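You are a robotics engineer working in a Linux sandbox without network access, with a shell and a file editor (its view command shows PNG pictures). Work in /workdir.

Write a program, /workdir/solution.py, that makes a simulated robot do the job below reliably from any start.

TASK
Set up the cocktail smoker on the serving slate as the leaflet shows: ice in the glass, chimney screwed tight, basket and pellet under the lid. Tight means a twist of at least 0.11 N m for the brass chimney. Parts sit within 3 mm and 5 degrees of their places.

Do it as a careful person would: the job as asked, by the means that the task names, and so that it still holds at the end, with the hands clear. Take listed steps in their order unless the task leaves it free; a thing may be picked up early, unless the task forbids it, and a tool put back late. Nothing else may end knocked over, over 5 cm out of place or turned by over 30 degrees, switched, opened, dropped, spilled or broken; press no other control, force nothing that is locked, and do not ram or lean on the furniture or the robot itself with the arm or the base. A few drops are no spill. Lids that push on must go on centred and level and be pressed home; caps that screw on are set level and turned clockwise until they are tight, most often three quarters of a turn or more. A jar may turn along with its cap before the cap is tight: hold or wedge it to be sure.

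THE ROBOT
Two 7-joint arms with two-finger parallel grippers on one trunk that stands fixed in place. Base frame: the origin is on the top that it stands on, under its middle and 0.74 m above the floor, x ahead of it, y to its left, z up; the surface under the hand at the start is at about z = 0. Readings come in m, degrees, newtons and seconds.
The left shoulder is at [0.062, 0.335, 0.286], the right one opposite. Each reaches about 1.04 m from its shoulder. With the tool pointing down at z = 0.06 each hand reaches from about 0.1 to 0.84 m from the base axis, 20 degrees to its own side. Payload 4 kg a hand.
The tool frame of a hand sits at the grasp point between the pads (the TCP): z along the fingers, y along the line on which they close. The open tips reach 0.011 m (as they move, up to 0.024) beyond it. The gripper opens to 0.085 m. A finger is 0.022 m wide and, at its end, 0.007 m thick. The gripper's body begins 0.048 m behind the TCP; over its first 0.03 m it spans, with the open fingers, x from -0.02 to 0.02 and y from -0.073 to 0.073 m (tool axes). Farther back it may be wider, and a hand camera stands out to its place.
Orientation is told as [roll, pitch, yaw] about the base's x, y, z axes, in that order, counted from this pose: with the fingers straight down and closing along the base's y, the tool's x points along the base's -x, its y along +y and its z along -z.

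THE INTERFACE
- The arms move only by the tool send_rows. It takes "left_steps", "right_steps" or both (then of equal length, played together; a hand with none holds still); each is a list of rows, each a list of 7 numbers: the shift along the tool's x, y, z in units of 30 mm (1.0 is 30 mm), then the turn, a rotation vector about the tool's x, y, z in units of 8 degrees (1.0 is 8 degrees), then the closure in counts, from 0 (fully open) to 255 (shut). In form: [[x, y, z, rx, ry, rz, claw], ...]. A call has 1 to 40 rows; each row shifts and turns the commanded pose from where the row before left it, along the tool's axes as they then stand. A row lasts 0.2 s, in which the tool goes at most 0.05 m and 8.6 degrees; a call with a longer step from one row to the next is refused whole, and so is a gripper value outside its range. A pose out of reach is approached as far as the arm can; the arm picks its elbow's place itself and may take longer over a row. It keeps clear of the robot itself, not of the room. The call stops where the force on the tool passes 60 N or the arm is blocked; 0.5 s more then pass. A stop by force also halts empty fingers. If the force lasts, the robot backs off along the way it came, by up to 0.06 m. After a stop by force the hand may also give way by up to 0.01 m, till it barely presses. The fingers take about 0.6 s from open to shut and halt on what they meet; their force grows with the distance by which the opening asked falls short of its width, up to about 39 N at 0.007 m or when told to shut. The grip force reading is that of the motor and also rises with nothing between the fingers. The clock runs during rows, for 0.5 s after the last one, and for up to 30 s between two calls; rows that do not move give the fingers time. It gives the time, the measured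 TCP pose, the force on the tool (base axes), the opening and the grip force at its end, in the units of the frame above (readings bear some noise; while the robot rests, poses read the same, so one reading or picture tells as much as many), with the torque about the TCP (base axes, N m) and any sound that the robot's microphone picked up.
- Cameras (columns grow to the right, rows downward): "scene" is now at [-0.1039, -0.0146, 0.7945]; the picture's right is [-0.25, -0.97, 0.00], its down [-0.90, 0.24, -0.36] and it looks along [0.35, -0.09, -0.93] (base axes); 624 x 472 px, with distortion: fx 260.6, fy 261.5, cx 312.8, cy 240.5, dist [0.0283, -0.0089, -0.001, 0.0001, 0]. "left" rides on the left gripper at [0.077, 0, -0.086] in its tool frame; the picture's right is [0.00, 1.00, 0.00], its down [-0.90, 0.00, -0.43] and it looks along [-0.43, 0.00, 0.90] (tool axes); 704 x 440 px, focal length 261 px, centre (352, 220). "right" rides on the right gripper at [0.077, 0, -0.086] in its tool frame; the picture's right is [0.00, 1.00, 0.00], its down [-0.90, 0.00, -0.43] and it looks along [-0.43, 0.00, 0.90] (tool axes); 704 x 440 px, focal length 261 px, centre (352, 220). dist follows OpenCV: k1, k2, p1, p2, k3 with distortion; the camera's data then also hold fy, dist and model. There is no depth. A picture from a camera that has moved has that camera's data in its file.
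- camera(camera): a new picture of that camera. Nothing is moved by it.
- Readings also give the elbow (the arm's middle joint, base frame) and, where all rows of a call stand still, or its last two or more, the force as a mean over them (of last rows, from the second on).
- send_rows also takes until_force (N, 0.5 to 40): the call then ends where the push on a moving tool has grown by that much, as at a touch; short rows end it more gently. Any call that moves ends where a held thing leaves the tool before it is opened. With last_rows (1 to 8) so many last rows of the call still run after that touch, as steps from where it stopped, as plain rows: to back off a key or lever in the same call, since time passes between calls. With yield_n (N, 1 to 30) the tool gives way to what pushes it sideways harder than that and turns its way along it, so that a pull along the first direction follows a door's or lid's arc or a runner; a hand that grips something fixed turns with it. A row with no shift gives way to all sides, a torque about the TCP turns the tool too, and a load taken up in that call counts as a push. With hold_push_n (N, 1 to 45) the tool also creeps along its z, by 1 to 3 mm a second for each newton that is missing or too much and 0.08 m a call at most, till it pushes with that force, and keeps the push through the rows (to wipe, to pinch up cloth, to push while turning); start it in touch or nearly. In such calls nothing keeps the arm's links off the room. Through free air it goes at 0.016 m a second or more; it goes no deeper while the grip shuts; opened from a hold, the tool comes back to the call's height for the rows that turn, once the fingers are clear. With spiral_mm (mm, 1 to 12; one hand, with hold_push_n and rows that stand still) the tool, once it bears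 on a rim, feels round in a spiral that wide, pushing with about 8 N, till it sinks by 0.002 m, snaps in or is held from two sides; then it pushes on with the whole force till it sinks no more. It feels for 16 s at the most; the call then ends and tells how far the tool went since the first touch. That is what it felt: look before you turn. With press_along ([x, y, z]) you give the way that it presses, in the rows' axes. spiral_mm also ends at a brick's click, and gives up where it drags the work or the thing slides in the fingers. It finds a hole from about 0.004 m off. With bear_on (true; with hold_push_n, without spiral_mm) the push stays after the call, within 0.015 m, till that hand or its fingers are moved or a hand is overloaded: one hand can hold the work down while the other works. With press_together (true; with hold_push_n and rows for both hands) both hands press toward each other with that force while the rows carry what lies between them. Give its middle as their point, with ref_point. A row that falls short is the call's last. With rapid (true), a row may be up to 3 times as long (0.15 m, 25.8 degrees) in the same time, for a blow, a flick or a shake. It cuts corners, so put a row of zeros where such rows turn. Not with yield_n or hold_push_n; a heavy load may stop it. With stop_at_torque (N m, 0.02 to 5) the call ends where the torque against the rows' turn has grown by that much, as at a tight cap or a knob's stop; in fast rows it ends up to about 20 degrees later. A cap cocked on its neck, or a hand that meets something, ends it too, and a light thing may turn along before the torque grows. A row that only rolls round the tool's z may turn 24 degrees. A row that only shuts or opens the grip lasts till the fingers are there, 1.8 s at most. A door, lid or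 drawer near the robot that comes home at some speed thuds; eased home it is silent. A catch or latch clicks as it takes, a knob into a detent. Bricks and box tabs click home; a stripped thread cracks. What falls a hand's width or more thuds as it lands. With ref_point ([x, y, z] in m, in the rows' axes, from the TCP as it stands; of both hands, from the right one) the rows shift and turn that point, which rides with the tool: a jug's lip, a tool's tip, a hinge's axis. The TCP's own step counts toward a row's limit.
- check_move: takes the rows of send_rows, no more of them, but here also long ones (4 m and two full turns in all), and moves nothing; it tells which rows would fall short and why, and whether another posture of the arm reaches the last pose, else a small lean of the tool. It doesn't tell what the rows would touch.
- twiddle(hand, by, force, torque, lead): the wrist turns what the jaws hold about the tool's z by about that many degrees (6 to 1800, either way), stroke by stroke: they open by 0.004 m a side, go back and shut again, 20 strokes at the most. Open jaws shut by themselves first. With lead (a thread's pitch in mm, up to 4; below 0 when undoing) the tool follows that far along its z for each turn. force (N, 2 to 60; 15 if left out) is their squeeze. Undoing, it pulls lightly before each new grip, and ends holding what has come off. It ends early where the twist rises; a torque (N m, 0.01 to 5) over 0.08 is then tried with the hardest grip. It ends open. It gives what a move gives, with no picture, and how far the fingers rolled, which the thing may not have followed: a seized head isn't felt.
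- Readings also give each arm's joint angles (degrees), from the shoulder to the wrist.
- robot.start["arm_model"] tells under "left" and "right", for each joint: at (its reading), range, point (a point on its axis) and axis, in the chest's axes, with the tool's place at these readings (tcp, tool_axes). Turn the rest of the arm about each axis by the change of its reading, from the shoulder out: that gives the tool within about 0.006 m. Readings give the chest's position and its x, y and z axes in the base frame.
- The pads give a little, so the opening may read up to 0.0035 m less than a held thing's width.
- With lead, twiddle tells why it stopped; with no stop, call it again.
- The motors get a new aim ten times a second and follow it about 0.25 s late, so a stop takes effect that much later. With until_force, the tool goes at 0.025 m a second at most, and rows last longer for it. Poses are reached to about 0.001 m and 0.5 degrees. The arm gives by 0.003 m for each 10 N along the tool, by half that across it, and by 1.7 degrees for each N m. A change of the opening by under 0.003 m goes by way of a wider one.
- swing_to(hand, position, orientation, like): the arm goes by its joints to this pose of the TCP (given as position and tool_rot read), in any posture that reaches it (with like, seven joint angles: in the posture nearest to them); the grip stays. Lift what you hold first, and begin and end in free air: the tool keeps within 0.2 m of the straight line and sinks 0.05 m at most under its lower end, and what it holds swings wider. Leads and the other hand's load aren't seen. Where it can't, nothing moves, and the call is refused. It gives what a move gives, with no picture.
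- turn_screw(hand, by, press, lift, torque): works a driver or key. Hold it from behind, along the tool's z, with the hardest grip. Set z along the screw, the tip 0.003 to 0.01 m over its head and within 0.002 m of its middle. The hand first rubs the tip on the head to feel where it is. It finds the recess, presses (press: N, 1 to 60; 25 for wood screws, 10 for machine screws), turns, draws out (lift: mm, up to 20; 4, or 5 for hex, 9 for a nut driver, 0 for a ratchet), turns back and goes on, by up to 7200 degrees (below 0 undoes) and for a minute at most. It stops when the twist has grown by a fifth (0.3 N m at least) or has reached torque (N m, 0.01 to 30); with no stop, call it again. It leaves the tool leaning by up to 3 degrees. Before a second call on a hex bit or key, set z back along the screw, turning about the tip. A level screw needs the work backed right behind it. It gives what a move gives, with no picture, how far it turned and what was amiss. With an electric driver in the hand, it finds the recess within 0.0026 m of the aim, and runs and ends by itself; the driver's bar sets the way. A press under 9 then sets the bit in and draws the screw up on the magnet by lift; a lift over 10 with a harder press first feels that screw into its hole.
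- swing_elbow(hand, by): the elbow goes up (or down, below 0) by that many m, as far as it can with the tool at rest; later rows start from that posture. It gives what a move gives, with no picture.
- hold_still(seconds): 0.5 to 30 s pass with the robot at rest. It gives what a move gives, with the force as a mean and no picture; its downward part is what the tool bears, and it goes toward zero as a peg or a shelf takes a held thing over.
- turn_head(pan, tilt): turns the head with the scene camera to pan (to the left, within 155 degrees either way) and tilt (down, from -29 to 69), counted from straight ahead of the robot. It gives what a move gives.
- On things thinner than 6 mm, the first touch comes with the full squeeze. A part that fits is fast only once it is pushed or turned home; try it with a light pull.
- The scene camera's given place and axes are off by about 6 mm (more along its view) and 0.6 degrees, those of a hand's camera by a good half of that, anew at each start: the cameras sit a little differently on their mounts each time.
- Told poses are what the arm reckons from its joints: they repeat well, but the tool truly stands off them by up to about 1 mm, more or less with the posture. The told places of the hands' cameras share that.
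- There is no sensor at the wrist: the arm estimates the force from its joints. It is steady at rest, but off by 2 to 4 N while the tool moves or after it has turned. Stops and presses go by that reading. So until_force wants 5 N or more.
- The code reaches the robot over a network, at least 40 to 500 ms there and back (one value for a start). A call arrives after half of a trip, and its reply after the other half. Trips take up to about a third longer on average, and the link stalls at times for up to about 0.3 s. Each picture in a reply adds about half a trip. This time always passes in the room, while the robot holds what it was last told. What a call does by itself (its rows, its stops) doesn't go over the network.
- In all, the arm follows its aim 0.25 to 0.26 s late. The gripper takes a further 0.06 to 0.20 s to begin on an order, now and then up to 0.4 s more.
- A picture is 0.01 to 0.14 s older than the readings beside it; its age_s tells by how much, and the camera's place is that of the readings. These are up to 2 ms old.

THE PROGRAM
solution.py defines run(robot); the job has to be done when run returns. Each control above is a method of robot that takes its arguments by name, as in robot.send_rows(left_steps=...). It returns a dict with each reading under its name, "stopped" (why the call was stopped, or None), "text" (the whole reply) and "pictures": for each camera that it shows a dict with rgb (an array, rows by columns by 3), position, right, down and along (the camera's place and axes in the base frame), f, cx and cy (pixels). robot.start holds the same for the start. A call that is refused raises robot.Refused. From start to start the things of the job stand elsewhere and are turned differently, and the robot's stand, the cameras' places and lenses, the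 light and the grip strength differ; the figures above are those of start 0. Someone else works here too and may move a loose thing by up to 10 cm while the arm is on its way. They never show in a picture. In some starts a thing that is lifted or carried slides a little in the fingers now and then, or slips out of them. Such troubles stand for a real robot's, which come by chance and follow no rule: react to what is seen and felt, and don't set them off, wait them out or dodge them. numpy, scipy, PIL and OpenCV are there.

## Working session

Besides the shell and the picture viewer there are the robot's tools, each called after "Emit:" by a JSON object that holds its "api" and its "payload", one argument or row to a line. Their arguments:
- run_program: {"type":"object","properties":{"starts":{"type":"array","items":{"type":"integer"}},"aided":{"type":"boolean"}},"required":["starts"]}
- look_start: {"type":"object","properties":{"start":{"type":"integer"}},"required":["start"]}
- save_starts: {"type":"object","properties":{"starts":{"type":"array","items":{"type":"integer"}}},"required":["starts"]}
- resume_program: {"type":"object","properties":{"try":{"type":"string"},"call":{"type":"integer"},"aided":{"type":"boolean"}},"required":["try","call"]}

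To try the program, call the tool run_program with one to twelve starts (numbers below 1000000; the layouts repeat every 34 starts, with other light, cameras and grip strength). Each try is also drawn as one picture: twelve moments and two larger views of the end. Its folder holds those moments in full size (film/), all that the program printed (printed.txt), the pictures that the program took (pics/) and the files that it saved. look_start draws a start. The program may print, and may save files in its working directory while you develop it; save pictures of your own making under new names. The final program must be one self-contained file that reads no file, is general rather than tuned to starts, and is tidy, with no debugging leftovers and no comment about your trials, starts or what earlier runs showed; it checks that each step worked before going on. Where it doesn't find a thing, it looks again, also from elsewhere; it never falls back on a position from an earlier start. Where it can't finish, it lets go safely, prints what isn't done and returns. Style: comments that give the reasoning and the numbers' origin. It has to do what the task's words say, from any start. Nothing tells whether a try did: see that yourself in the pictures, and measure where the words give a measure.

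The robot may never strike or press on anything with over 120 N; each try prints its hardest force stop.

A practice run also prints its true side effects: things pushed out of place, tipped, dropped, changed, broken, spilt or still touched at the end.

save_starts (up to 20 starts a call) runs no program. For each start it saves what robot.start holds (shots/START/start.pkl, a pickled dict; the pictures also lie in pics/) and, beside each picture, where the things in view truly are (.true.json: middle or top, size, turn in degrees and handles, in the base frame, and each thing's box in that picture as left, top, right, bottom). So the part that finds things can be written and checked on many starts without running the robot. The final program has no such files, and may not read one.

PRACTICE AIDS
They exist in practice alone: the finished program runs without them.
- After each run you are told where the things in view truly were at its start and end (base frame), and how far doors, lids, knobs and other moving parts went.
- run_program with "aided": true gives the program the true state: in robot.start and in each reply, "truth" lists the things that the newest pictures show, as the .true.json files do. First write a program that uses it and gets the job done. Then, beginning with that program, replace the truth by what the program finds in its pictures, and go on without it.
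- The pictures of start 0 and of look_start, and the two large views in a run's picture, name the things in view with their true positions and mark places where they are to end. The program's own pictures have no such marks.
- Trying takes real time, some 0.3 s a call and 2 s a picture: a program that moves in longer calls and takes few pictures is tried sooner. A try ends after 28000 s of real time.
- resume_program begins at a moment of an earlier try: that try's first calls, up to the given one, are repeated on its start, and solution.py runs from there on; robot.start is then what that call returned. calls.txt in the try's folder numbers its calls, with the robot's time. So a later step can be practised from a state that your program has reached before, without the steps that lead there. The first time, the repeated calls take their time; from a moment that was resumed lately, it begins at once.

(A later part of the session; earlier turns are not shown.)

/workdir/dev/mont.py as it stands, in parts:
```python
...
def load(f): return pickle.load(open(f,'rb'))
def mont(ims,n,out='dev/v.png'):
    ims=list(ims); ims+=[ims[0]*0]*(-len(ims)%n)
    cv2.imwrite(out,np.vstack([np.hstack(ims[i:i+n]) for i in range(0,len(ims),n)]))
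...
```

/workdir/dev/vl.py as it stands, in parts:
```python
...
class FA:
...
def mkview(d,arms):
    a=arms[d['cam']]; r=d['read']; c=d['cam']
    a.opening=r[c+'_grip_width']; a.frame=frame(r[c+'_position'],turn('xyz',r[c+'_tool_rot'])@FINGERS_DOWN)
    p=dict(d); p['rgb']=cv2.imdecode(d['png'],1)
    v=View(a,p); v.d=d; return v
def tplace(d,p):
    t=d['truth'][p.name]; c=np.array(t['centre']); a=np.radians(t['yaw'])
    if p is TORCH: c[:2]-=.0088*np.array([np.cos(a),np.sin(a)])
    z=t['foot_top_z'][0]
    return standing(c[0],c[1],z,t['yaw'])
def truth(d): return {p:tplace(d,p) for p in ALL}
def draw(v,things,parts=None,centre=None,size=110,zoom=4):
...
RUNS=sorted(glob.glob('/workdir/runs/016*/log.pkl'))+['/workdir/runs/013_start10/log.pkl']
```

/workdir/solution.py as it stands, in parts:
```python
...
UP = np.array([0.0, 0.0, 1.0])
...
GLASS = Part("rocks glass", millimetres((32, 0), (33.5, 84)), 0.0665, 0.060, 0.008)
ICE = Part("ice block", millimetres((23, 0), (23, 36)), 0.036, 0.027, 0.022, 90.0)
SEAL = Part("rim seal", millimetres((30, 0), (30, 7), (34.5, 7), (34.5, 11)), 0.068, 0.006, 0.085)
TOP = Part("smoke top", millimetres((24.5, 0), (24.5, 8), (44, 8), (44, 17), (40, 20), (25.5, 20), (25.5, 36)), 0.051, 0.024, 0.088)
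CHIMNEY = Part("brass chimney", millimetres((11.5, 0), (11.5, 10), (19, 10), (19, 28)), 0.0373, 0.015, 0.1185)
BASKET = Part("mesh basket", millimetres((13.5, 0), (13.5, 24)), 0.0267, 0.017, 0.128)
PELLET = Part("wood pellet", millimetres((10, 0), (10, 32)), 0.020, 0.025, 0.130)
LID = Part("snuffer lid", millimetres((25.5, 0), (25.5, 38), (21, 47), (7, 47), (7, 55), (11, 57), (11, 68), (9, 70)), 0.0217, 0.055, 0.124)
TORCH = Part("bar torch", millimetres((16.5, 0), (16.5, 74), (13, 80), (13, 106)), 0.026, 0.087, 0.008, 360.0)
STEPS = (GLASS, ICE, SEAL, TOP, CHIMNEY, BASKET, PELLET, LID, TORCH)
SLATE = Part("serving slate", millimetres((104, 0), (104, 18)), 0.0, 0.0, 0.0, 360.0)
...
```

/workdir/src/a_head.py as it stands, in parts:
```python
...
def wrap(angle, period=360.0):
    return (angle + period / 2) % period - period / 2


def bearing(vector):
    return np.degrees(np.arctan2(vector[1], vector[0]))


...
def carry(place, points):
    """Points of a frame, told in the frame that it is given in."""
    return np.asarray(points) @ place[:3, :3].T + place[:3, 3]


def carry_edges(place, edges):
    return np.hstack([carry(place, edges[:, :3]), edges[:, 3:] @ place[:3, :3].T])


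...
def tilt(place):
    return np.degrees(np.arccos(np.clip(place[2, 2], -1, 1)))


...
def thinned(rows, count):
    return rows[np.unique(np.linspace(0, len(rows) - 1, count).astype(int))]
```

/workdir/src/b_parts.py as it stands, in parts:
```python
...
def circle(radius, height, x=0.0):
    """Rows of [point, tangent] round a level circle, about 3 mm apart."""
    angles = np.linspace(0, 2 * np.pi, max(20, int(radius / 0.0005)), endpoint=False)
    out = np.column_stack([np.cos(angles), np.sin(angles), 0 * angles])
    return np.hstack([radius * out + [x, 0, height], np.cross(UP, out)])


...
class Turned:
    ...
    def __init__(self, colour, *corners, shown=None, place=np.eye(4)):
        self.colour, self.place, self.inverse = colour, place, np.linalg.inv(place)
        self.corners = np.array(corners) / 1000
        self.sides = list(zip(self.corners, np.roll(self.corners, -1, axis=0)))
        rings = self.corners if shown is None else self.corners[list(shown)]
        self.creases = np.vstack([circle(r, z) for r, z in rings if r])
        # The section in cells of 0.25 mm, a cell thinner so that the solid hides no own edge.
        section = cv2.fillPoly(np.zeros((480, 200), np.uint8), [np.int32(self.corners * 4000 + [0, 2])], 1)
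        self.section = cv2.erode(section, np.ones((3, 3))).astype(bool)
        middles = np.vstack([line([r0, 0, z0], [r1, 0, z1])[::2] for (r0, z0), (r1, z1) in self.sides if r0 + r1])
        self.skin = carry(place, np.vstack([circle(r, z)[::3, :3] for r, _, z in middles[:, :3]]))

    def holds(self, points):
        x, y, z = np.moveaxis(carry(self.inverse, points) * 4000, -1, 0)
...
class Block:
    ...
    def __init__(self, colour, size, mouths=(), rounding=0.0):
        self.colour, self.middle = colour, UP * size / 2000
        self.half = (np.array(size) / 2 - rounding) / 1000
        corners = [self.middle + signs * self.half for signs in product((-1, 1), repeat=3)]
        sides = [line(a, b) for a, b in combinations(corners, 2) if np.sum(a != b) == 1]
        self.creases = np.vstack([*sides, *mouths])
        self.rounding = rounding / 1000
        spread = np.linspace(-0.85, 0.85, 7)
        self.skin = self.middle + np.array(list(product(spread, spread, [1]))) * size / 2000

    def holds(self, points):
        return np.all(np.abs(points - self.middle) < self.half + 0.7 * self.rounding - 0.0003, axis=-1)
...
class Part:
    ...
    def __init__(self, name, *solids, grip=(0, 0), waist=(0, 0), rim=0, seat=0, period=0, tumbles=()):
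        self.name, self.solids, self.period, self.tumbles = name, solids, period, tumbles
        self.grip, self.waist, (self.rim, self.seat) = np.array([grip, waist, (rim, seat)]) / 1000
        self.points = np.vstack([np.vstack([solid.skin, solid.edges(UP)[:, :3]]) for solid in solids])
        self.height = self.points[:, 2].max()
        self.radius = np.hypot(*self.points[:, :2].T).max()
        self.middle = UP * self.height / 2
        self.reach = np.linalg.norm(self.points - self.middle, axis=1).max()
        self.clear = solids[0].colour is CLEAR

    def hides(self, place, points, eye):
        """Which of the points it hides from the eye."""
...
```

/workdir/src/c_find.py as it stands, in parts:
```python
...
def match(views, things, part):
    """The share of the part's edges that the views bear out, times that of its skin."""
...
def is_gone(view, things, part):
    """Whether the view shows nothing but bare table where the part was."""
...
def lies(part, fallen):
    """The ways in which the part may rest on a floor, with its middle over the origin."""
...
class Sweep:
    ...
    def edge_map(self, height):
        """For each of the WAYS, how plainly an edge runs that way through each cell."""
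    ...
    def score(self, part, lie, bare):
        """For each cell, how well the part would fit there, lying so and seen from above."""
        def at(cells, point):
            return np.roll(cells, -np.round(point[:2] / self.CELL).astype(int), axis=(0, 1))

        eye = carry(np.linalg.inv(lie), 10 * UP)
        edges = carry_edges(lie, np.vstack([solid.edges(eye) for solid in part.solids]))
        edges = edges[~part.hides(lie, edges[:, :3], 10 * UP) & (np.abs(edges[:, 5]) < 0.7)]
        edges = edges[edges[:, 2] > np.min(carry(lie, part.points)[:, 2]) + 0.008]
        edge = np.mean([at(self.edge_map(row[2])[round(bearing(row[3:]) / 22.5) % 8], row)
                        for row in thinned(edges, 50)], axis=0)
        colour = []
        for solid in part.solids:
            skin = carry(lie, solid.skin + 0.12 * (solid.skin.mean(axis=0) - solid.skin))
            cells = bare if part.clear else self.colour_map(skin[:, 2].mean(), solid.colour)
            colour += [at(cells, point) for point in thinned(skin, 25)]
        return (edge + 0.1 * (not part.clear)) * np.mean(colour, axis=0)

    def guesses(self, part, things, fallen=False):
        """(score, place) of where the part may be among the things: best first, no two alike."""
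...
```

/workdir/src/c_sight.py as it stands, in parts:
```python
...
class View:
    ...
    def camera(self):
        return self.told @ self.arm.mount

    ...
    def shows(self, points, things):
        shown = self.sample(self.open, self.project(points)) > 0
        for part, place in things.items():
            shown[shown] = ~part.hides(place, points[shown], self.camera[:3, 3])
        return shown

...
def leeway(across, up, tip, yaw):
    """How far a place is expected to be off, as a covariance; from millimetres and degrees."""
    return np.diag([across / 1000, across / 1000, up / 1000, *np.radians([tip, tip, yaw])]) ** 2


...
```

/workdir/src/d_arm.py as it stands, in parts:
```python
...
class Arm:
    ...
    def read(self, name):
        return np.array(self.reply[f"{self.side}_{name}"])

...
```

```bash
cd /workdir; cat dev/aided.py; cat dev/vl.py; cat dev/t14.py
```

```text
import pickle
class Job:
    def __init__(s,robot):
        s.robot=robot; s.arms=[Arm(robot,'right'),Arm(robot,'left')]; s.room=Room(); s.T={}; s.log=[]; s.done=[]
        s.take(robot.start)
    def take(s,rep):
        s.seen=[]
        for t in rep['truth']:
            k=t['name']+(str(t['centre']) if t['name']=='thumb nut' else '')
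            o=s.T.get(k)
            if o and np.linalg.norm(np.subtract(o['centre'],t['centre']))>.004 and k!=getattr(s,'held',None): print('MOVED',k,o['centre'],o['yaw'],t['centre'],t['yaw'],t['tilt'])
            s.T[k]=t; s.seen.append(k)
        for p in STEPS+(SLATE,):
            t=s.T[p.name]; c=np.array(t['centre']); a=np.radians(t['yaw'])
            if p is TORCH: c[:2]-=.0088*np.array([np.cos(a),np.sin(a)])
            s.room.at[p]=standing(c[0],c[1],c[2]-t['size'][2]/2,t['yaw'])
    def snap(s,arm,tag):
        cam=arm if isinstance(arm,str) else arm.side
        rep=s.robot.camera(camera=cam); s.take(rep); d=dict(rep['pictures'][cam])
        d['png']=cv2.imencode('.png',d.pop('rgb'))[1]; d.update(tag=tag,cam=cam,truth=dict(s.T),seen=s.seen,done=[p.name for p in s.done])
        if cam!='scene': d['read']={k:v for k,v in arm.reply.items() if k.startswith(cam+'_') or k=='time_s'}
        s.log.append(d)
    def say(s,arm,tag,part=None):
        t=s.T[part.name] if part else None
        ex=[l[:110] for l in arm.reply['text'].split('\n') if not l.startswith(('left_','right_','chest','head','time_s')) and 'joints allow' not in l and 'by as much as was asked' not in l]
        print(tag,arm.side[0],arm.reply['time_s'],np.round(arm.pose[:3],4),np.round(arm.pose[3:]),'w',arm.opening,'elb',arm.read('elbow')[2],t and (t['centre'],t['yaw'],t['tilt']),ex)
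    def clutter(s,P):
        g=np.full(len(P),1.)
        names=[p.name for p in STEPS+(SLATE,)]
        for t in s.T.values():
            if t['name'] in names: continue
            L=(P-t['centre'])@turn('z',t['yaw'])
            d=np.linalg.norm(np.maximum(np.abs(L)-np.array(t['size'])/2,0),axis=1)
            if 'leaflet' in t['name']: d=np.maximum(d,(t['centre'][0]-.0965+P[:,2]*.3-P[:,0])*.95)
            g=np.minimum(g,d)
        return g
    def use(s,arm):
        for a in s.arms:
            if a is not arm: a.park()
        if arm.parked:
            p=arm.pose; arm.move(arm.unwound(np.array([.36,-.36*arm.sense,.3,180,0])),pace=.045)
    def travel(s,arm,goal,floor=.15):
        st=arm.move(*s.room.way(arm,goal,hand_balls(arm.opening),floor=floor),pace=.045)
        if st: print('STOP',st)
    def survey(s):
        s.room.clutter=s.clutter
        R,L=s.arms
        for a in (L,R):
            a.move(raised(a.pose,.36-a.pose[2]))
            a.swing(np.array([.36,-.42*a.sense,.36,180,0]))
        L.park()
        C=s.room.at[SLATE][:3,3]
        for a,views in ((R,[(.33,-.47,100),(.50,-.32,180),(.48,-.05,180),(.27,-.08,270),(.24,-.10,180)]),(L,[(.50,.17,180),(.30,.15,240),(.22,.08,180),(.2,-.15,90)])):
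            s.use(a)
            for x,y,yaw in views:
                a.move(a.unwound(np.array([x,y,.33,yaw,0.])),pace=.045); s.snap(a,'survey'); s.say(a,'survey')
            d=C[:2]-a.shoulder[:2]; c=a.shoulder[:2]+d*np.clip(np.linalg.norm(d),.33,.6)/np.linalg.norm(d)
            for w in (-110,0,110):
                p=np.array([*c,.17,0,0]); p[3]=a.middle_yaw(p)+w
                a.move(p,pace=.045); s.snap(a,'calib'); s.say(a,'calib')
    def step(s,part):
        room=s.room
        def target(): return room.at[SLATE]@standing(TORCH_RECESS if part is TORCH else GLASS_RECESS,0,part.seat-room.at[SLATE][2,3],90)
        stack=(SLATE,*s.done)
        for k in range(3):
            for cost,arm,pick,put in room.grips(s.arms,part,target(),stack)[:30]:
                s.use(arm)
                w=room.way(arm,raised(pick,max(.15-pick[2],.05)),hand_balls(arm.opening),floor=.15)
                top=max(pick[2]+.06,put[2]+.06)
                if arm.can_follow([*w,pick,*np.linspace(raised(pick,top-pick[2]),raised(put,top-put[2]),4),put]): break
                print('NO',arm.side,np.round(pick[3:]),np.round(put[3:]),arm.verdict[:160])
            print('PLAN',part.name,arm.side,round(cost,2),np.round(pick[3:]),np.round(put[3:]),'gap',round(room.clearance(moved_balls(tool_frame(pick),hand_balls(approach_opening(part))),(part,)),4))
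            src=room.at[part].copy()
            s.use(arm); arm.grip(FULL_OPENING)
            s.travel(arm,raised(pick,max(.15-pick[2],.05))); s.snap(arm,part.name+':high')
            if np.linalg.norm(room.at[part][:2,3]-src[:2,3])>.004: continue
            arm.grip(approach_opening(part))
            hover=raised(pick,part.height-part.grip+.015)
            arm.settle(hover,pace=.03,within=.001); s.snap(arm,part.name+':hover')
            if np.linalg.norm(room.at[part][:2,3]-src[:2,3])<.004: break
        st=arm.move(pick,pace=.005,until_force=10)
        if st: s.say(arm,'BUMP',part)
        arm.settle(pick)
        s.held=part.name
        arm.grip(0); s.snap(arm,part.name+':gripped'); s.say(arm,'gripped',part)
        hold=np.linalg.inv(arm.frame)@room.at[part]
        st=arm.move(raised(pick,.03),pace=.01); s.take(arm.reply)
        if st or arm.opening<part.width-.004:
            s.snap(arm,part.name+':lost'); s.say(arm,'LOST lift',part); raise Setback('lost')
        rim={GLASS:.018,ICE:.092,SEAL:.092,TOP:.096,CHIMNEY:.124,BASKET:.142,PELLET:.152,LID:.162,TORCH:.018}[part]
        over=raised(put,rim-part.seat+.012)
        balls=np.vstack([hand_balls(part.width),moved_balls(hold,part_balls(part))])
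        st=arm.move(*room.way(arm,raised(over,.015),balls,(part,))); s.take(arm.reply)
        if st or arm.opening<part.width-.004:
            s.snap(arm,part.name+':lost'); s.say(arm,'LOST carry',part); raise Setback('lost')
        s.snap(arm,part.name+':over')
        h2=np.linalg.inv(arm.frame)@room.at[part]
        slid=(h2-hold)[:3,3]
        if np.linalg.norm(slid)>.0022 or s.T[part.name]['tilt']>1: print('SLID',np.round(slid,4),s.T[part.name]['tilt'])
        put[:3]=target()[:3,3]-tool_frame(put)[:3,:3]@h2[:3,3]
        arm.settle(raised(put,rim-part.seat+.004)); s.snap(arm,part.name+':near')
        if part is ICE:
            put[2]=.092-.003+tip_reach(.036); arm.move(put,pace=.003,until_force=7)
        else:
            arm.move(raised(put,-.004),pace=.002,until_force=7)
        s.snap(arm,part.name+':seated'); s.say(arm,f'seated {1000*(arm.pose[2]-put[2]):.1f}',part)
        arm.grip(part.width+(.005 if part is ICE else .008))
        arm.move(raised(arm.pose,part.height-part.grip+.015),pace=.01)
        if part is TORCH: arm.move(raised(arm.pose,.08))
        arm.grip(FULL_OPENING)
        s.done.append(part); s.snap(arm,part.name+':done'); s.say(arm,'done',part)
        if part is CHIMNEY: s.screw()
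        s.held=None
    def screw(s):
        c=carry(s.room.at[SLATE],[GLASS_RECESS,0,0])
        pose=grip_pose(CHIMNEY,standing(c[0],c[1],.116),0,0)
        arm=min(s.arms,key=lambda a:max(a.shortfall(pose),-.05)+.01*a.parked)
        s.use(arm); pose[3]=arm.middle_yaw(pose)+90
        s.travel(arm,raised(pose,.04)); s.snap(arm,'screw:before')
        arm.grip(.05); total=0; out=[]
        for by in [180]*5+[150,20,20,20,10]:
            arm.move(pose,spin=20) if total else None
            arm.settle(pose); arm.grip(0); y0=arm.pose[3]
            n=max(5,int(np.ceil(by/15)))
            arm.send([[0,0,0,0,0,0,255]]*4+[[0,0,0,0,0,by/n/8,255]]*n,hold_push_n=12 if by>90 else 20)
            total+=y0-arm.pose[3]; m=arm.read('moment')[2]; z=arm.pose[2]; s.take(arm.reply)
            arm.grip(.05); tw=m-arm.read('moment')[2]
            out.append((int(total),round(float(tw),2),int(wrap(s.T[CHIMNEY.name]['yaw']-s.T[TOP.name]['yaw'])),int(s.T[GLASS.name]['yaw'])))
            arm.move(raised(arm.pose,.006))
            if tw>.16 and total>1000: break
            arm.send([[0,0,0,0,0,-(pose[3]-arm.pose[3])/9/8,arm.claw]]*9)
        print('screw',out)
        arm.move(raised(arm.pose,.03)); arm.grip(FULL_OPENING); s.snap(arm,'screw:after'); s.say(arm,'screwed',CHIMNEY)
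def run(robot):
    j=Job(robot)
    try:
        j.survey()
        for part in STEPS:
            for k in range(3):
                try: j.step(part); break
                except Setback as e:
                    print('SETBACK',e); j.held=None
                    for a in j.arms:
                        if not a.parked: a.grip(FULL_OPENING); a.move(raised(a.pose,.06)); j.snap(a,part.name+':after')
                    print(j.T[part.name])
                    if j.T[part.name]['tilt']>10 and part is not ICE: return
        for a in j.arms: a.park()
        j.snap('scene','end')
    finally:
        pickle.dump(j.log,open('log.pkl','wb'))
        print(' '*2500)
import sys,glob,time; sys.path.insert(0,'/workdir/dev')
from mont import *
import os
for f in ('a_head','b_parts','c_sight','c_find','d_arm'):
    if os.path.exists(f'/workdir/src/{f}.py'): exec(compile(open(f'/workdir/src/{f}.py').read(),f'/workdir/src/{f}.py','exec'))
np.set_printoptions(suppress=True,precision=2,linewidth=200)
ALL=(SLATE,)+STEPS
class FA:
    def __init__(s,side): s.side=side; s.mount=np.eye(4); s.table_colour=np.float32([80,100,125])
def mkview(d,arms):
    a=arms[d['cam']]; r=d['read']; c=d['cam']
    a.opening=r[c+'_grip_width']; a.frame=frame(r[c+'_position'],turn('xyz',r[c+'_tool_rot'])@FINGERS_DOWN)
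    p=dict(d); p['rgb']=cv2.imdecode(d['png'],1)
    v=View(a,p); v.d=d; return v
def tplace(d,p):
    t=d['truth'][p.name]; c=np.array(t['centre']); a=np.radians(t['yaw'])
    if p is TORCH: c[:2]-=.0088*np.array([np.cos(a),np.sin(a)])
    z=t['foot_top_z'][0]
    return standing(c[0],c[1],z,t['yaw'])
def truth(d): return {p:tplace(d,p) for p in ALL}
def draw(v,things,parts=None,centre=None,size=110,zoom=4):
    im=cv2.imdecode(v.d['png'],1)[:,:,::-1].astype(np.float32); im=np.clip(im*(130/v.table[1]),0,255)
    im[v.open==0]*=[1,.7,.7]
    if centre is None: o=np.zeros(2); w,h=704,440
    else: o=np.round(v.project(centre)-size/2); w=h=size
    M=np.array([[zoom,0,(-o[0]+.5)*zoom-.5],[0,zoom,(-o[1]+.5)*zoom-.5]])
    im=cv2.warpAffine(np.uint8(im),M,(int(w*zoom),int(h*zoom)),flags=cv2.INTER_CUBIC)
    for p in parts or things:
        e=v.edges_of(p,things)
        for q in (v.project(carry(things[p],e[:,:3]))-o+.5)*zoom-.5: cv2.circle(im,(int(round(q[0])),int(round(q[1]))),1 if zoom>2 else 0,(0,255,0),-1)
    return im
RUNS=sorted(glob.glob('/workdir/runs/016*/log.pkl'))+['/workdir/runs/013_start10/log.pkl']
from vl import *
M=load('dev/mounts.pkl'); ims=[]
for f in RUNS[int(sys.argv[1])::2]:
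    L=load(f); arms={s:FA(s) for s in ('left','right')}
    V=[mkview(d,arms) for d in L if d['tag'] in('survey','calib')]
    T=truth(V[-1].d); T[DISH]=tplace(V[-1].d,DISH); t0=time.time(); W=[v for v in V if v.d['tag']=='survey']
    S=Sweep(W,(-.1,-.6),(.7,.4)); th={}
    for p in (SLATE,TOP,SEAL,LID,CHIMNEY): th[p]=next(S.guesses(p,th))[1]
    e0=max(np.linalg.norm((th[p]-T[p])[:2,3]) for p in th)*1e3
    lw={p:leeway(10,.1,.05,5) for p in th}
    th=fit(V,th,lw,windows=(6,6,5,4,3,2),mounts=list(arms.values()))
    for a in arms.values(): fit([v for v in V if v.arm is a],th,lw,windows=(2,1.5,1,1,1,1),mounts=[a])
    dm=max(abs((arms[s].mount-M[f][s])[:3,3]).max() for s in arms)*1e3
    S=Sweep(W,(-.1,-.6),(.7,.4)); th={}; out=''
    for p in (SLATE,DISH,TOP,SEAL,LID,CHIMNEY,TORCH,PELLET,BASKET,GLASS,ICE):
        G=list(islice(S.guesses(p,th),30)); th[p]=G[0][1]
        ok=[np.linalg.norm((g-T[p])[:2,3])<.008 for v,g in G]
        out+=' %s %02.0f/%02.0f%s'%(p.name.split()[1][:3],100*max([v for (v,g),o in zip(G,ok) if o],default=0),100*max([v for (v,g),o in zip(G,ok) if not o],default=0),'' if ok[0] else '!!')
    t1=time.time(); D=S.clutter([carry(th[p],p.points) for p in th])
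    print(f[19:26],'%.1f %.1f'%(e0,dm),out,'%.0fs %.0fs'%(t1-t0,time.time()-t1))
    X=S.grid[::2,::2].reshape(-1,3); H=sum((D(X+UP*z)<.001)*1. for z in np.arange(0,.3,.004)).reshape(200,250)
    ims.append(cv2.applyColorMap(np.uint8(np.sqrt(H/75)*255),cv2.COLORMAP_TURBO))
mont(ims,4,'dev/v%s.png'%sys.argv[1])
```

```bash
cd /workdir; sed -i 's/ALL=(SLATE,)+STEPS/ALL=(SLATE,*STEPS)/' dev/vl.py; export PYTHONPATH=dev OMP_NUM_THREADS=1 OPENBLAS_NUM_THREADS=1; (python dev/t14.py 0 > /tmp/o0 2>&1 &) ; python dev/t14.py 1 > /tmp/o1 2>&1; sleep 25; cat /tmp/o0 /tmp/o1; cat dev/mont.py
```

```text
Traceback (most recent call last):
  File "/workdir/dev/t14.py", line 1, in <module>
    from vl import *
  File "/workdir/dev/vl.py", line 2, in <module>
    from mont import *
  File "/workdir/dev/mont.py", line 1, in <module>
    import pickle,cv2,numpy as np,sys
ModuleNotFoundError: No module named 'cv2'
Traceback (most recent call last):
  File "/workdir/dev/t14.py", line 1, in <module>
    from vl import *
  File "/workdir/dev/vl.py", line 2, in <module>
    from mont import *
  File "/workdir/dev/mont.py", line 1, in <module>
    import pickle,cv2,numpy as np,sys
ModuleNotFoundError: No module named 'cv2'
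import pickle,cv2,numpy as np,sys
def load(f): return pickle.load(open(f,'rb'))
def mont(ims,n,out='dev/v.png'):
    ims=list(ims); ims+=[ims[0]*0]*(-len(ims)%n)
    cv2.imwrite(out,np.vstack([np.hstack(ims[i:i+n]) for i in range(0,len(ims),n)]))
def proj(p,X):
    d=X-p['position']; z=d@p['along']
    return np.stack([p['cx']+p['f']*(d@p['right'])/z,p['cy']+p['f']*(d@p['down'])/z],-1)
def rect(p,c,ex,ey,w,h,res):
    u=(np.arange(int(w/res))*res-w/2);v=(np.arange(int(h/res))*res-h/2)
    X=np.array(c)+u[None,:,None]*np.array(ex)-v[:,None,None]*np.array(ey)
    m=proj(p,X).astype(np.float32)-0.5
    return cv2.remap(p['rgb'][:,:,::-1].copy(),m[...,0],m[...,1],cv2.INTER_CUBIC)
def grid(im,res,step=0.01):
    h,w=im.shape[:2]; o=im.copy()
    for k in range(-30,31):
        x=int(w/2+k*step/res);y=int(h/2-k*step/res)
        cv2.line(o,(x,0),(x,h),(0,255,0),1);cv2.line(o,(0,y),(w,y),(0,255,0),1)
    o=cv2.addWeighted(im,.8,o,.2,0)
    for k in range(-30,31):
        x=int(w/2+k*step/res);y=int(h/2-k*step/res)
        cv2.putText(o,str(int(round(k*step*1000))),(x-8,12),0,.35,(0,255,255));cv2.putText(o,str(int(round(k*step*1000))),(0,y+4),0,.35,(0,255,255))
    return o
def logs(f):
    L=load(f)
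    for d in L: d['rgb']=cv2.imdecode(d['png'],1)
    return L
```

```bash
cd /workdir; export OMP_NUM_THREADS=1 OPENBLAS_NUM_THREADS=1; python dev/t14.py 0 > /tmp/o0 2>&1 & python dev/t14.py 1 > /tmp/o1 2>&1; wait; cat /tmp/o0 /tmp/o1
```

```text
Traceback (most recent call last):
  File "/workdir/dev/t14.py", line 16, in <module>
    G=list(islice(S.guesses(p,th),30)); th[p]=G[0][1]
  File "/workdir/src/c_find.py", line 127, in guesses
    score = self.score(part, standing(0, 0, raised_by) @ lie, bare) * fitting
            ~~~~~~~~~~^^^^^^^^^^^^^^^^^^^^^^^^^^^^^^^^^^^^^^^^^^^^^
  File "/workdir/src/c_find.py", line 101, in score
    for row in thinned(edges, 50)], axis=0)
               ~~~~~~~^^^^^^^^^^^
  File "/workdir/src/a_head.py", line 82, in thinned
    return rows[np.unique(np.linspace(0, len(rows) - 1, count).astype(int))]
           ~~~~^^^^^^^^^^^^^^^^^^^^^^^^^^^^^^^^^^^^^^^^^^^^^^^^^^^^^^^^^^^^^
IndexError: index -1 is out of bounds for axis 0 with size 0
Traceback (most recent call last):
  File "/workdir/dev/t14.py", line 16, in <module>
    G=list(islice(S.guesses(p,th),30)); th[p]=G[0][1]
  File "/workdir/src/c_find.py", line 127, in guesses
    score = self.score(part, standing(0, 0, raised_by) @ lie, bare) * fitting
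            ~~~~~~~~~~^^^^^^^^^^^^^^^^^^^^^^^^^^^^^^^^^^^^^^^^^^^^^
  File "/workdir/src/c_find.py", line 101, in score
    for row in thinned(edges, 50)], axis=0)
               ~~~~~~~^^^^^^^^^^^
  File "/workdir/src/a_head.py", line 82, in thinned
    return rows[np.unique(np.linspace(0, len(rows) - 1, count).astype(int))]
           ~~~~^^^^^^^^^^^^^^^^^^^^^^^^^^^^^^^^^^^^^^^^^^^^^^^^^^^^^^^^^^^^^
IndexError: index -1 is out of bounds for axis 0 with size 0
```

```bash
cd /workdir; export OMP_NUM_THREADS=1; cat > dev/t18.py <<'E'
from vl import *
for part in (SLATE,DISH,*STEPS):
  for lie in lies(part,True):
    eye = carry(np.linalg.inv(lie), 10 * UP)
    edges = carry_edges(lie, np.vstack([solid.edges(eye) for solid in part.solids])); n0=len(edges)
    edges = edges[~part.hides(lie, edges[:, :3], 10 * UP) & (np.abs(edges[:, 5]) < 0.7)]; n1=len(edges)
    edges = edges[edges[:, 2] > np.min(carry(lie, part.points)[:, 2]) + 0.008]
    if len(edges)<20: print(part.name,round(tilt(lie)),n0,n1,len(edges),part.height,part.radius); break
E
python dev/t18.py
```

```text
ice block 0 72 72 0 0.036 0.021637467504308353
```

```bash
cd /workdir; python - <<'E'
import re
s=open('src/b_parts.py').read()
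s=s.replace("""        self.skin = carry(place, np.vstack([circle(r, z)[::3, :3] for r, _, z in middles[:, :3]]))
""","""        self.skin = carry(place, np.vstack([circle(r, z)[::3, :3] for r, _, z in middles[:, :3]]))
        self.bounds = carry(place, np.vstack([circle(r, z)[:, :3] for r, z in self.corners if r]))
""")
s=s.replace("""        self.skin = self.middle + np.array(list(product(spread, spread, [1]))) * size / 2000
""","""        self.skin = self.middle + np.array(list(product(spread, spread, [1]))) * size / 2000
        self.bounds = self.middle + (np.vstack(sides)[:, :3] - self.middle) * (1 + self.rounding / self.half)
""")
s=s.replace("np.vstack([np.vstack([solid.skin, solid.edges(UP)[:, :3]]) for solid in solids])","np.vstack([np.vstack([solid.skin, solid.bounds]) for solid in solids])")
open('src/b_parts.py','w').write(s)
E
export OMP_NUM_THREADS=1 OPENBLAS_NUM_THREADS=1; python dev/t18.py; python dev/t14.py 0 > /tmp/o0 2>&1 & python dev/t14.py 1 > /tmp/o1 2>&1; wait; cat /tmp/o0 /tmp/o1
```

```text
tart1/l 2.8 0.1  sla 70/32 dis 94/32 top 73/05 sea 74/07 lid 61/18 chi 64/15 tor 41/17 pel 82/30 bas 55/32 gla 55/23 blo 32/35!! 17s 1s
tart15/ 3.2 0.1  sla 65/37 dis 95/35 top 74/05 sea 78/06 lid 56/17 chi 71/15 tor 45/17 pel 83/33 bas 61/37 gla 53/24 blo 36/33 17s 1s
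tart2/l 4.5 0.2  sla 59/28 dis 93/32 top 75/07 sea 82/32 lid 59/16 chi 55/16 tor 41/16 pel 80/33 bas 57/37 gla 51/25 blo 31/34!! 17s 1s
tart24/ 4.2 0.2  sla 73/34 dis 94/35 top 74/05 sea 75/06 lid 57/18 chi 62/15 tor 44/17 pel 81/31 bas 54/35 gla 56/24 blo 35/33 17s 1s
tart3/l 3.2 0.2  sla 62/30 dis 90/34 top 73/05 sea 79/38 lid 53/20 chi 47/15 tor 46/18 pel 77/30 bas 62/34 gla 54/25 blo 38/31 17s 1s
tart5/l 4.1 0.3  sla 60/28 dis 95/29 top 74/05 sea 75/30 lid 63/16 chi 59/15 tor 39/15 pel 82/30 bas 59/36 gla 58/29 blo 32/36!! 16s 1s
tart10/ 4.1 0.2  sla 71/31 dis 89/34 top 73/04 sea 75/37 lid 65/09 chi 58/14 tor 46/20 pel 75/32 bas 47/35 gla 59/23 blo 43/27 16s 1s
tart13/ 5.0 0.1  sla 72/34 dis 95/32 top 74/07 sea 76/33 lid 63/17 chi 65/15 tor 42/17 pel 81/29 bas 51/37 gla 55/24 blo 30/35!! 17s 1s
tart18/ 4.5 0.1  sla 62/29 dis 92/32 top 67/07 sea 70/34 lid 55/19 chi 60/16 tor 41/17 pel 85/30 bas 49/32 gla 58/24 blo 35/35!! 16s 1s
tart20/ 3.2 0.1  sla 73/34 dis 93/34 top 73/06 sea 76/07 lid 56/18 chi 64/15 tor 40/17 pel 87/33 bas 57/35 gla 51/23 blo 49/32 17s 1s
tart28/ 3.6 0.1  sla 72/33 dis 95/37 top 73/05 sea 78/39 lid 43/08 chi 60/14 tor 45/19 pel 74/33 bas 52/38 gla 52/24 blo 36/28 17s 1s
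tart44/ 6.7 0.2  sla 69/30 dis 86/34 top 72/04 sea 75/37 lid 63/08 chi 56/14 tor 43/18 pel 63/35 bas 50/38 gla 56/24 blo 40/29 17s 1s
tart6/l 3.2 0.3  sla 64/33 dis 94/28 top 73/05 sea 76/06 lid 57/17 chi 59/15 tor 38/17 pel 77/31 bas 50/35 gla 56/23 blo 40/33 16s 1s
```

```bash
cd /workdir; export OMP_NUM_THREADS=1 OPENBLAS_NUM_THREADS=1; cat > dev/t19.py <<'E'
from vl import *
M=load('dev/mounts.pkl'); ims=[]
for f in RUNS[int(sys.argv[1])::2]:
    L=load(f); arms={s:FA(s) for s in ('left','right')}
    for s in arms: arms[s].mount=M[f][s]
    W=[mkview(d,arms) for d in L if d['tag'] in('survey',)]
    T=truth(W[-1].d); T[DISH]=tplace(W[-1].d,DISH)
    S=Sweep(W,(-.1,-.6),(.7,.4)); th=dict(T); del th[ICE]; out=''
    for v,g in islice(S.guesses(ICE,th),4):
        t2=fit(W,{**th,ICE:g},{ICE:leeway(4,.1,.05,10)})
        near=min(W[-1].d['truth'].values(),key=lambda t:np.linalg.norm(t['centre'][:2]-g[:2,3]))
        out+=' | %s %.0f s%02.0f m%02.0f'%(near['name'][:9],1e3*np.linalg.norm(near['centre'][:2]-g[:2,3]),100*v,100*match(W,t2,ICE))
        vv=min([w for w in W if w.shows(g[None,:3,3],{})[0]] or W,key=lambda w:np.linalg.norm(w.camera[:3,3]-g[:3,3]))
        ims.append(draw(vv,t2,[ICE],g[:3,3]+UP*.018,60,3))
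    print(f[19:26],out)
mont(ims,8,'dev/w%s.png'%sys.argv[1])
E
python dev/t19.py 0 > /tmp/o0 2>&1 & python dev/t19.py 1 > /tmp/o1 2>&1; wait; cat /tmp/o0 /tmp/o1
```

```text
tart1/l  | button pl 238 s35 m15 | smoker le 241 s33 m12 | bar torch 356 s33 m14 | ice block 1 s32 m47
tart15/  | ice block 1 s36 m42 | smoker le 386 s32 m12 | button pl 236 s32 m12 | ice block 4 s32 m42
tart2/l  | button pl 75 s33 m16 | button pl 131 s33 m20 | ice block 2 s32 m41 | button pl 159 s30 m22
tart24/  | ice block 2 s34 m41 | button pl 238 s32 m11 | snuffer l 305 s30 m11 | thumb nut 89 s29 m13
tart3/l  | ice block 7 s38 m42 | bar torch 351 s32 m17 | button pl 59 s27 m15 | button pl 86 s27 m13
tart5/l  | bar torch 282 s35 m14 | ice block 3 s32 m41 | blue butt 68 s30 m18 | thumb nut 93 s29 m15
tart10/  | ice block 3 s43 m31 | ice block 6 s29 m25 | ice block 3 s28 m31 | gun gaske 57 s28 m13
tart13/  | wood pell 28 s35 m16 | button pl 131 s34 m19 | button pl 159 s31 m23 | blue butt 71 s30 m15
tart18/  | gun gaske 93 s35 m20 | mesh bask 314 s35 m16 | ice block 1 s35 m42 | gun gaske 44 s30 m15
tart20/  | ice block 1 s49 m36 | button pl 238 s33 m18 | brass chi 318 s30 m11 | thumb nut 89 s28 m16
tart28/  | ice block 2 s36 m45 | ice block 2 s29 m44 | button pl 80 s28 m15 | gun gaske 68 s28 m13
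tart44/  | ice block 3 s40 m28 | gun gaske 57 s28 m13 | ice block 6 s28 m16 | ice block 2 s28 m27
tart6/l  | ice block 0 s41 m43 | wood pell 340 s33 m13 | button pl 236 s32 m17 | smoker le 241 s31 m10
```

View /workdir/dev/w0.png

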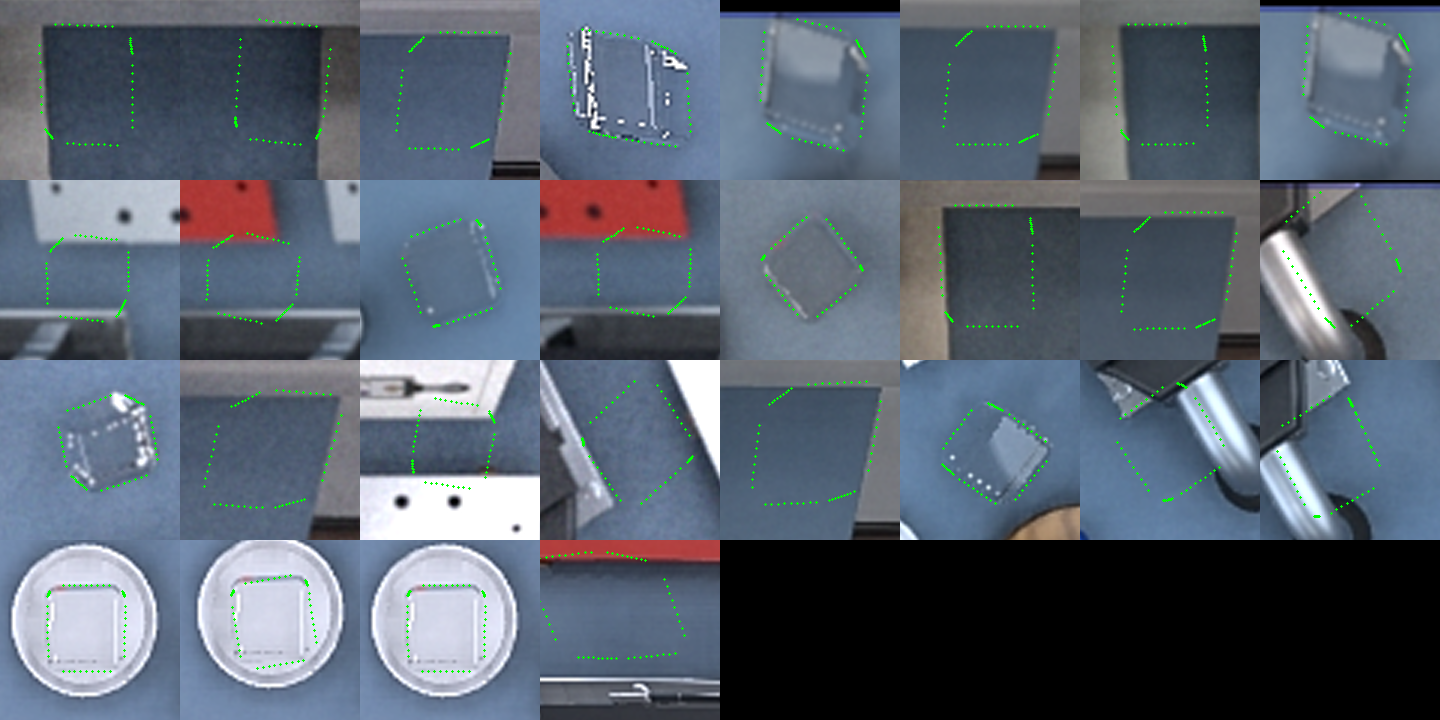

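View /workdir/dev/v0.png

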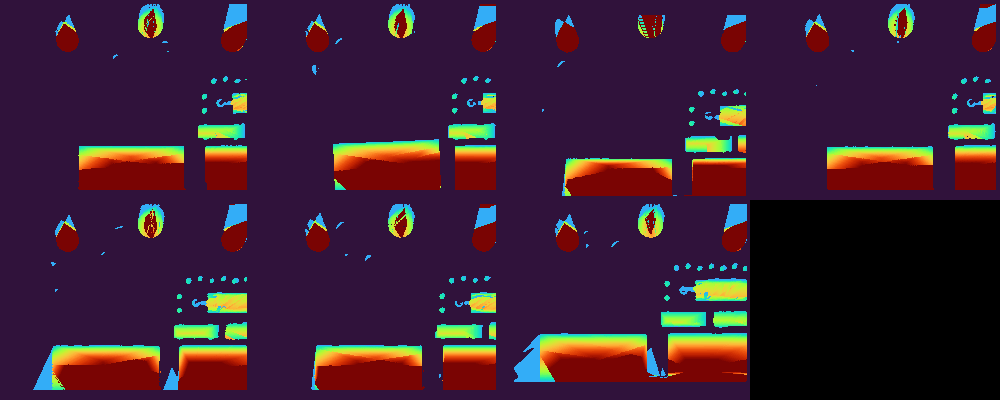

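```bash
cd /workdir; export OMP_NUM_THREADS=1 OPENBLAS_NUM_THREADS=1; python - <<'E'
s=open('src/c_find.py').read()
old=s[s.index("        edge = np.mean([at(self.edge_map"):s.index("        colour = []")]
new="""        edge = np.array([at(self.edge_map(row[2])[round(bearing(row[3:]) / 22.5) % 8], row)
                         for row in thinned(edges, 50)])
        if part.clear:
            # With no colour to go by, its outline has to show on all four sides.
            edge = np.prod([side.mean(axis=0) for side in np.array_split(np.abs(edge), 4)], axis=0) ** 0.25
        else:
            edge = edge.mean(axis=0) + 0.1
"""
s=s.replace(old,new).replace("return (edge + 0.1 * (not part.clear)) * np.mean(colour, axis=0)","return edge * np.mean(colour, axis=0)")
open('src/c_find.py','w').write(s)
E
cat > dev/t19.py <<'E'
from vl import *
M=load('dev/mounts.pkl'); ims=[]
for f in RUNS[int(sys.argv[1])::2]:
    L=load(f); arms={s:FA(s) for s in ('left','right')}
    for s in arms: arms[s].mount=M[f][s]
    W=[mkview(d,arms) for d in L if d['tag'] in('survey',)]
    T=truth(W[-1].d); T[DISH]=tplace(W[-1].d,DISH); t0=time.time()
    S=Sweep(W,(-.1,-.6),(.7,.4)); th={}; out=''
    for p in (SLATE,DISH,TOP,SEAL,LID,CHIMNEY,TORCH,PELLET,BASKET,GLASS,ICE):
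        R=[]
        for v,g in islice(S.guesses(p,th),6):
            t2=fit(W,{**th,p:g},{p:leeway(4,.1,.05,10)},windows=(4,3,2,1.5,1,1))
            R.append((np.linalg.norm((t2[p]-T[p])[:2,3])<.008,v,match(W,t2,p),t2[p]))
        th[p]=max(R,key=lambda r:r[2])[3]
        out+=' %s %02.0f/%02.0f'%(p.name.split()[1][:3],*[100*max([r[2] for r in R if r[0]==k],default=0) for k in (1,0)])
        if p.period: out+='y%.0f'%wrap(bearing(th[p][:,0])-bearing(T[p][:,0]),p.period)
    out+=' s %02.0f/%02.0f'%tuple(100*max([r[1] for r in R if r[0]==k],default=0) for k in (1,0))
    t1=time.time(); n=0; hit=0
    for d in L:
        if d['tag'].endswith(('high','hover','done')):
            v=mkview(d,arms); T=truth(d)
            for p in STEPS:
                if p.name in d['done']: continue
                if is_gone(v,T,p): print('GONE',d['tag'],p.name)
    print(f[19:26],out,'%.0fs %.0fs'%(t1-t0,time.time()-t1))
E
python dev/t19.py 0 > /tmp/o0 2>&1 & python dev/t19.py 1 > /tmp/o1 2>&1; wait; cat /tmp/o0 /tmp/o1
```

```text
tart1/l  sla 72/34y0 dis 80/26 top 65/12 sea 70/10 lid 56/15 chi 52/10 tor 48/00y0 pel 65/32 bas 53/43 gla 54/24 blo 48/31y0 s 32/22 15s 0s
tart15/  sla 66/28y0 dis 72/22 top 59/10 sea 71/08 lid 48/10 chi 46/08 tor 45/00y-2 pel 64/31 bas 45/32 gla 51/18 blo 42/18y3 s 36/23 14s 0s
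tart2/l  sla 64/28y0 dis 69/23 top 59/09 sea 65/17 lid 47/11 chi 39/07 tor 43/00y-0 pel 60/34 bas 46/36 gla 44/19 blo 41/20y1 s 31/25 14s 0s
tart24/  sla 74/33y-0 dis 79/26 top 65/10 sea 81/11 lid 53/10 chi 51/09 tor 52/00y-2 pel 69/29 bas 48/32 gla 57/23 blo 41/17y-1 s 33/23 14s 0s
tart3/l  sla 62/32y1 dis 71/26 top 56/09 sea 68/19 lid 48/16 chi 43/08 tor 44/00y2 pel 61/30 bas 49/40 gla 51/22 blo 42/23y-3 s 36/22 14s 0s
tart5/l  sla 70/32y-0 dis 74/25 top 62/10 sea 70/18 lid 54/12 chi 52/09 tor 53/00y-1 pel 63/30 bas 56/36 gla 60/21 blo 41/21y-1 s 29/24 15s 0s
tart10/  sla 76/36y-0 dis 76/24 top 64/08 sea 77/18 lid 58/10 chi 57/09 tor 56/00y0 pel 68/35 bas 52/39 gla 65/22 blo 31/23y-2 s 42/20 15s 0s
tart13/  sla 75/35y-0 dis 79/26 top 67/11 sea 82/17 lid 56/12 chi 53/09 tor 50/00y1 pel 67/32 bas 52/40 gla 62/20 blo 45/19y3 s 28/24 15s 0s
tart18/  sla 65/31y-0 dis 72/28 top 58/13 sea 70/22 lid 54/17 chi 54/09 tor 46/00y2 pel 64/33 bas 52/40 gla 62/27 blo 41/22y-2 s 35/27 13s 0s
tart20/  sla 66/28y0 dis 71/27 top 60/10 sea 75/07 lid 49/11 chi 46/08 tor 46/00y2 pel 65/26 bas 47/32 gla 52/21 blo 36/21y3 s 48/22 14s 0s
tart28/  sla 70/36y-0 dis 77/26 top 64/08 sea 77/20 lid 56/10 chi 50/09 tor 54/00y-3 pel 67/31 bas 54/30 gla 57/24 blo 45/17y-0 s 36/20 14s 0s
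tart44/  sla 73/33y-0 dis 72/26 top 60/08 sea 73/20 lid 53/09 chi 52/09 tor 52/00y1 pel 65/32 bas 50/33 gla 60/28 blo 28/16y-1 s 39/21 14s 0s
tart6/l  sla 68/35y0 dis 77/24 top 60/11 sea 72/06 lid 54/13 chi 51/09 tor 47/00y1 pel 69/31 bas 51/32 gla 52/22 blo 43/22y2 s 39/21 14s 0s
```

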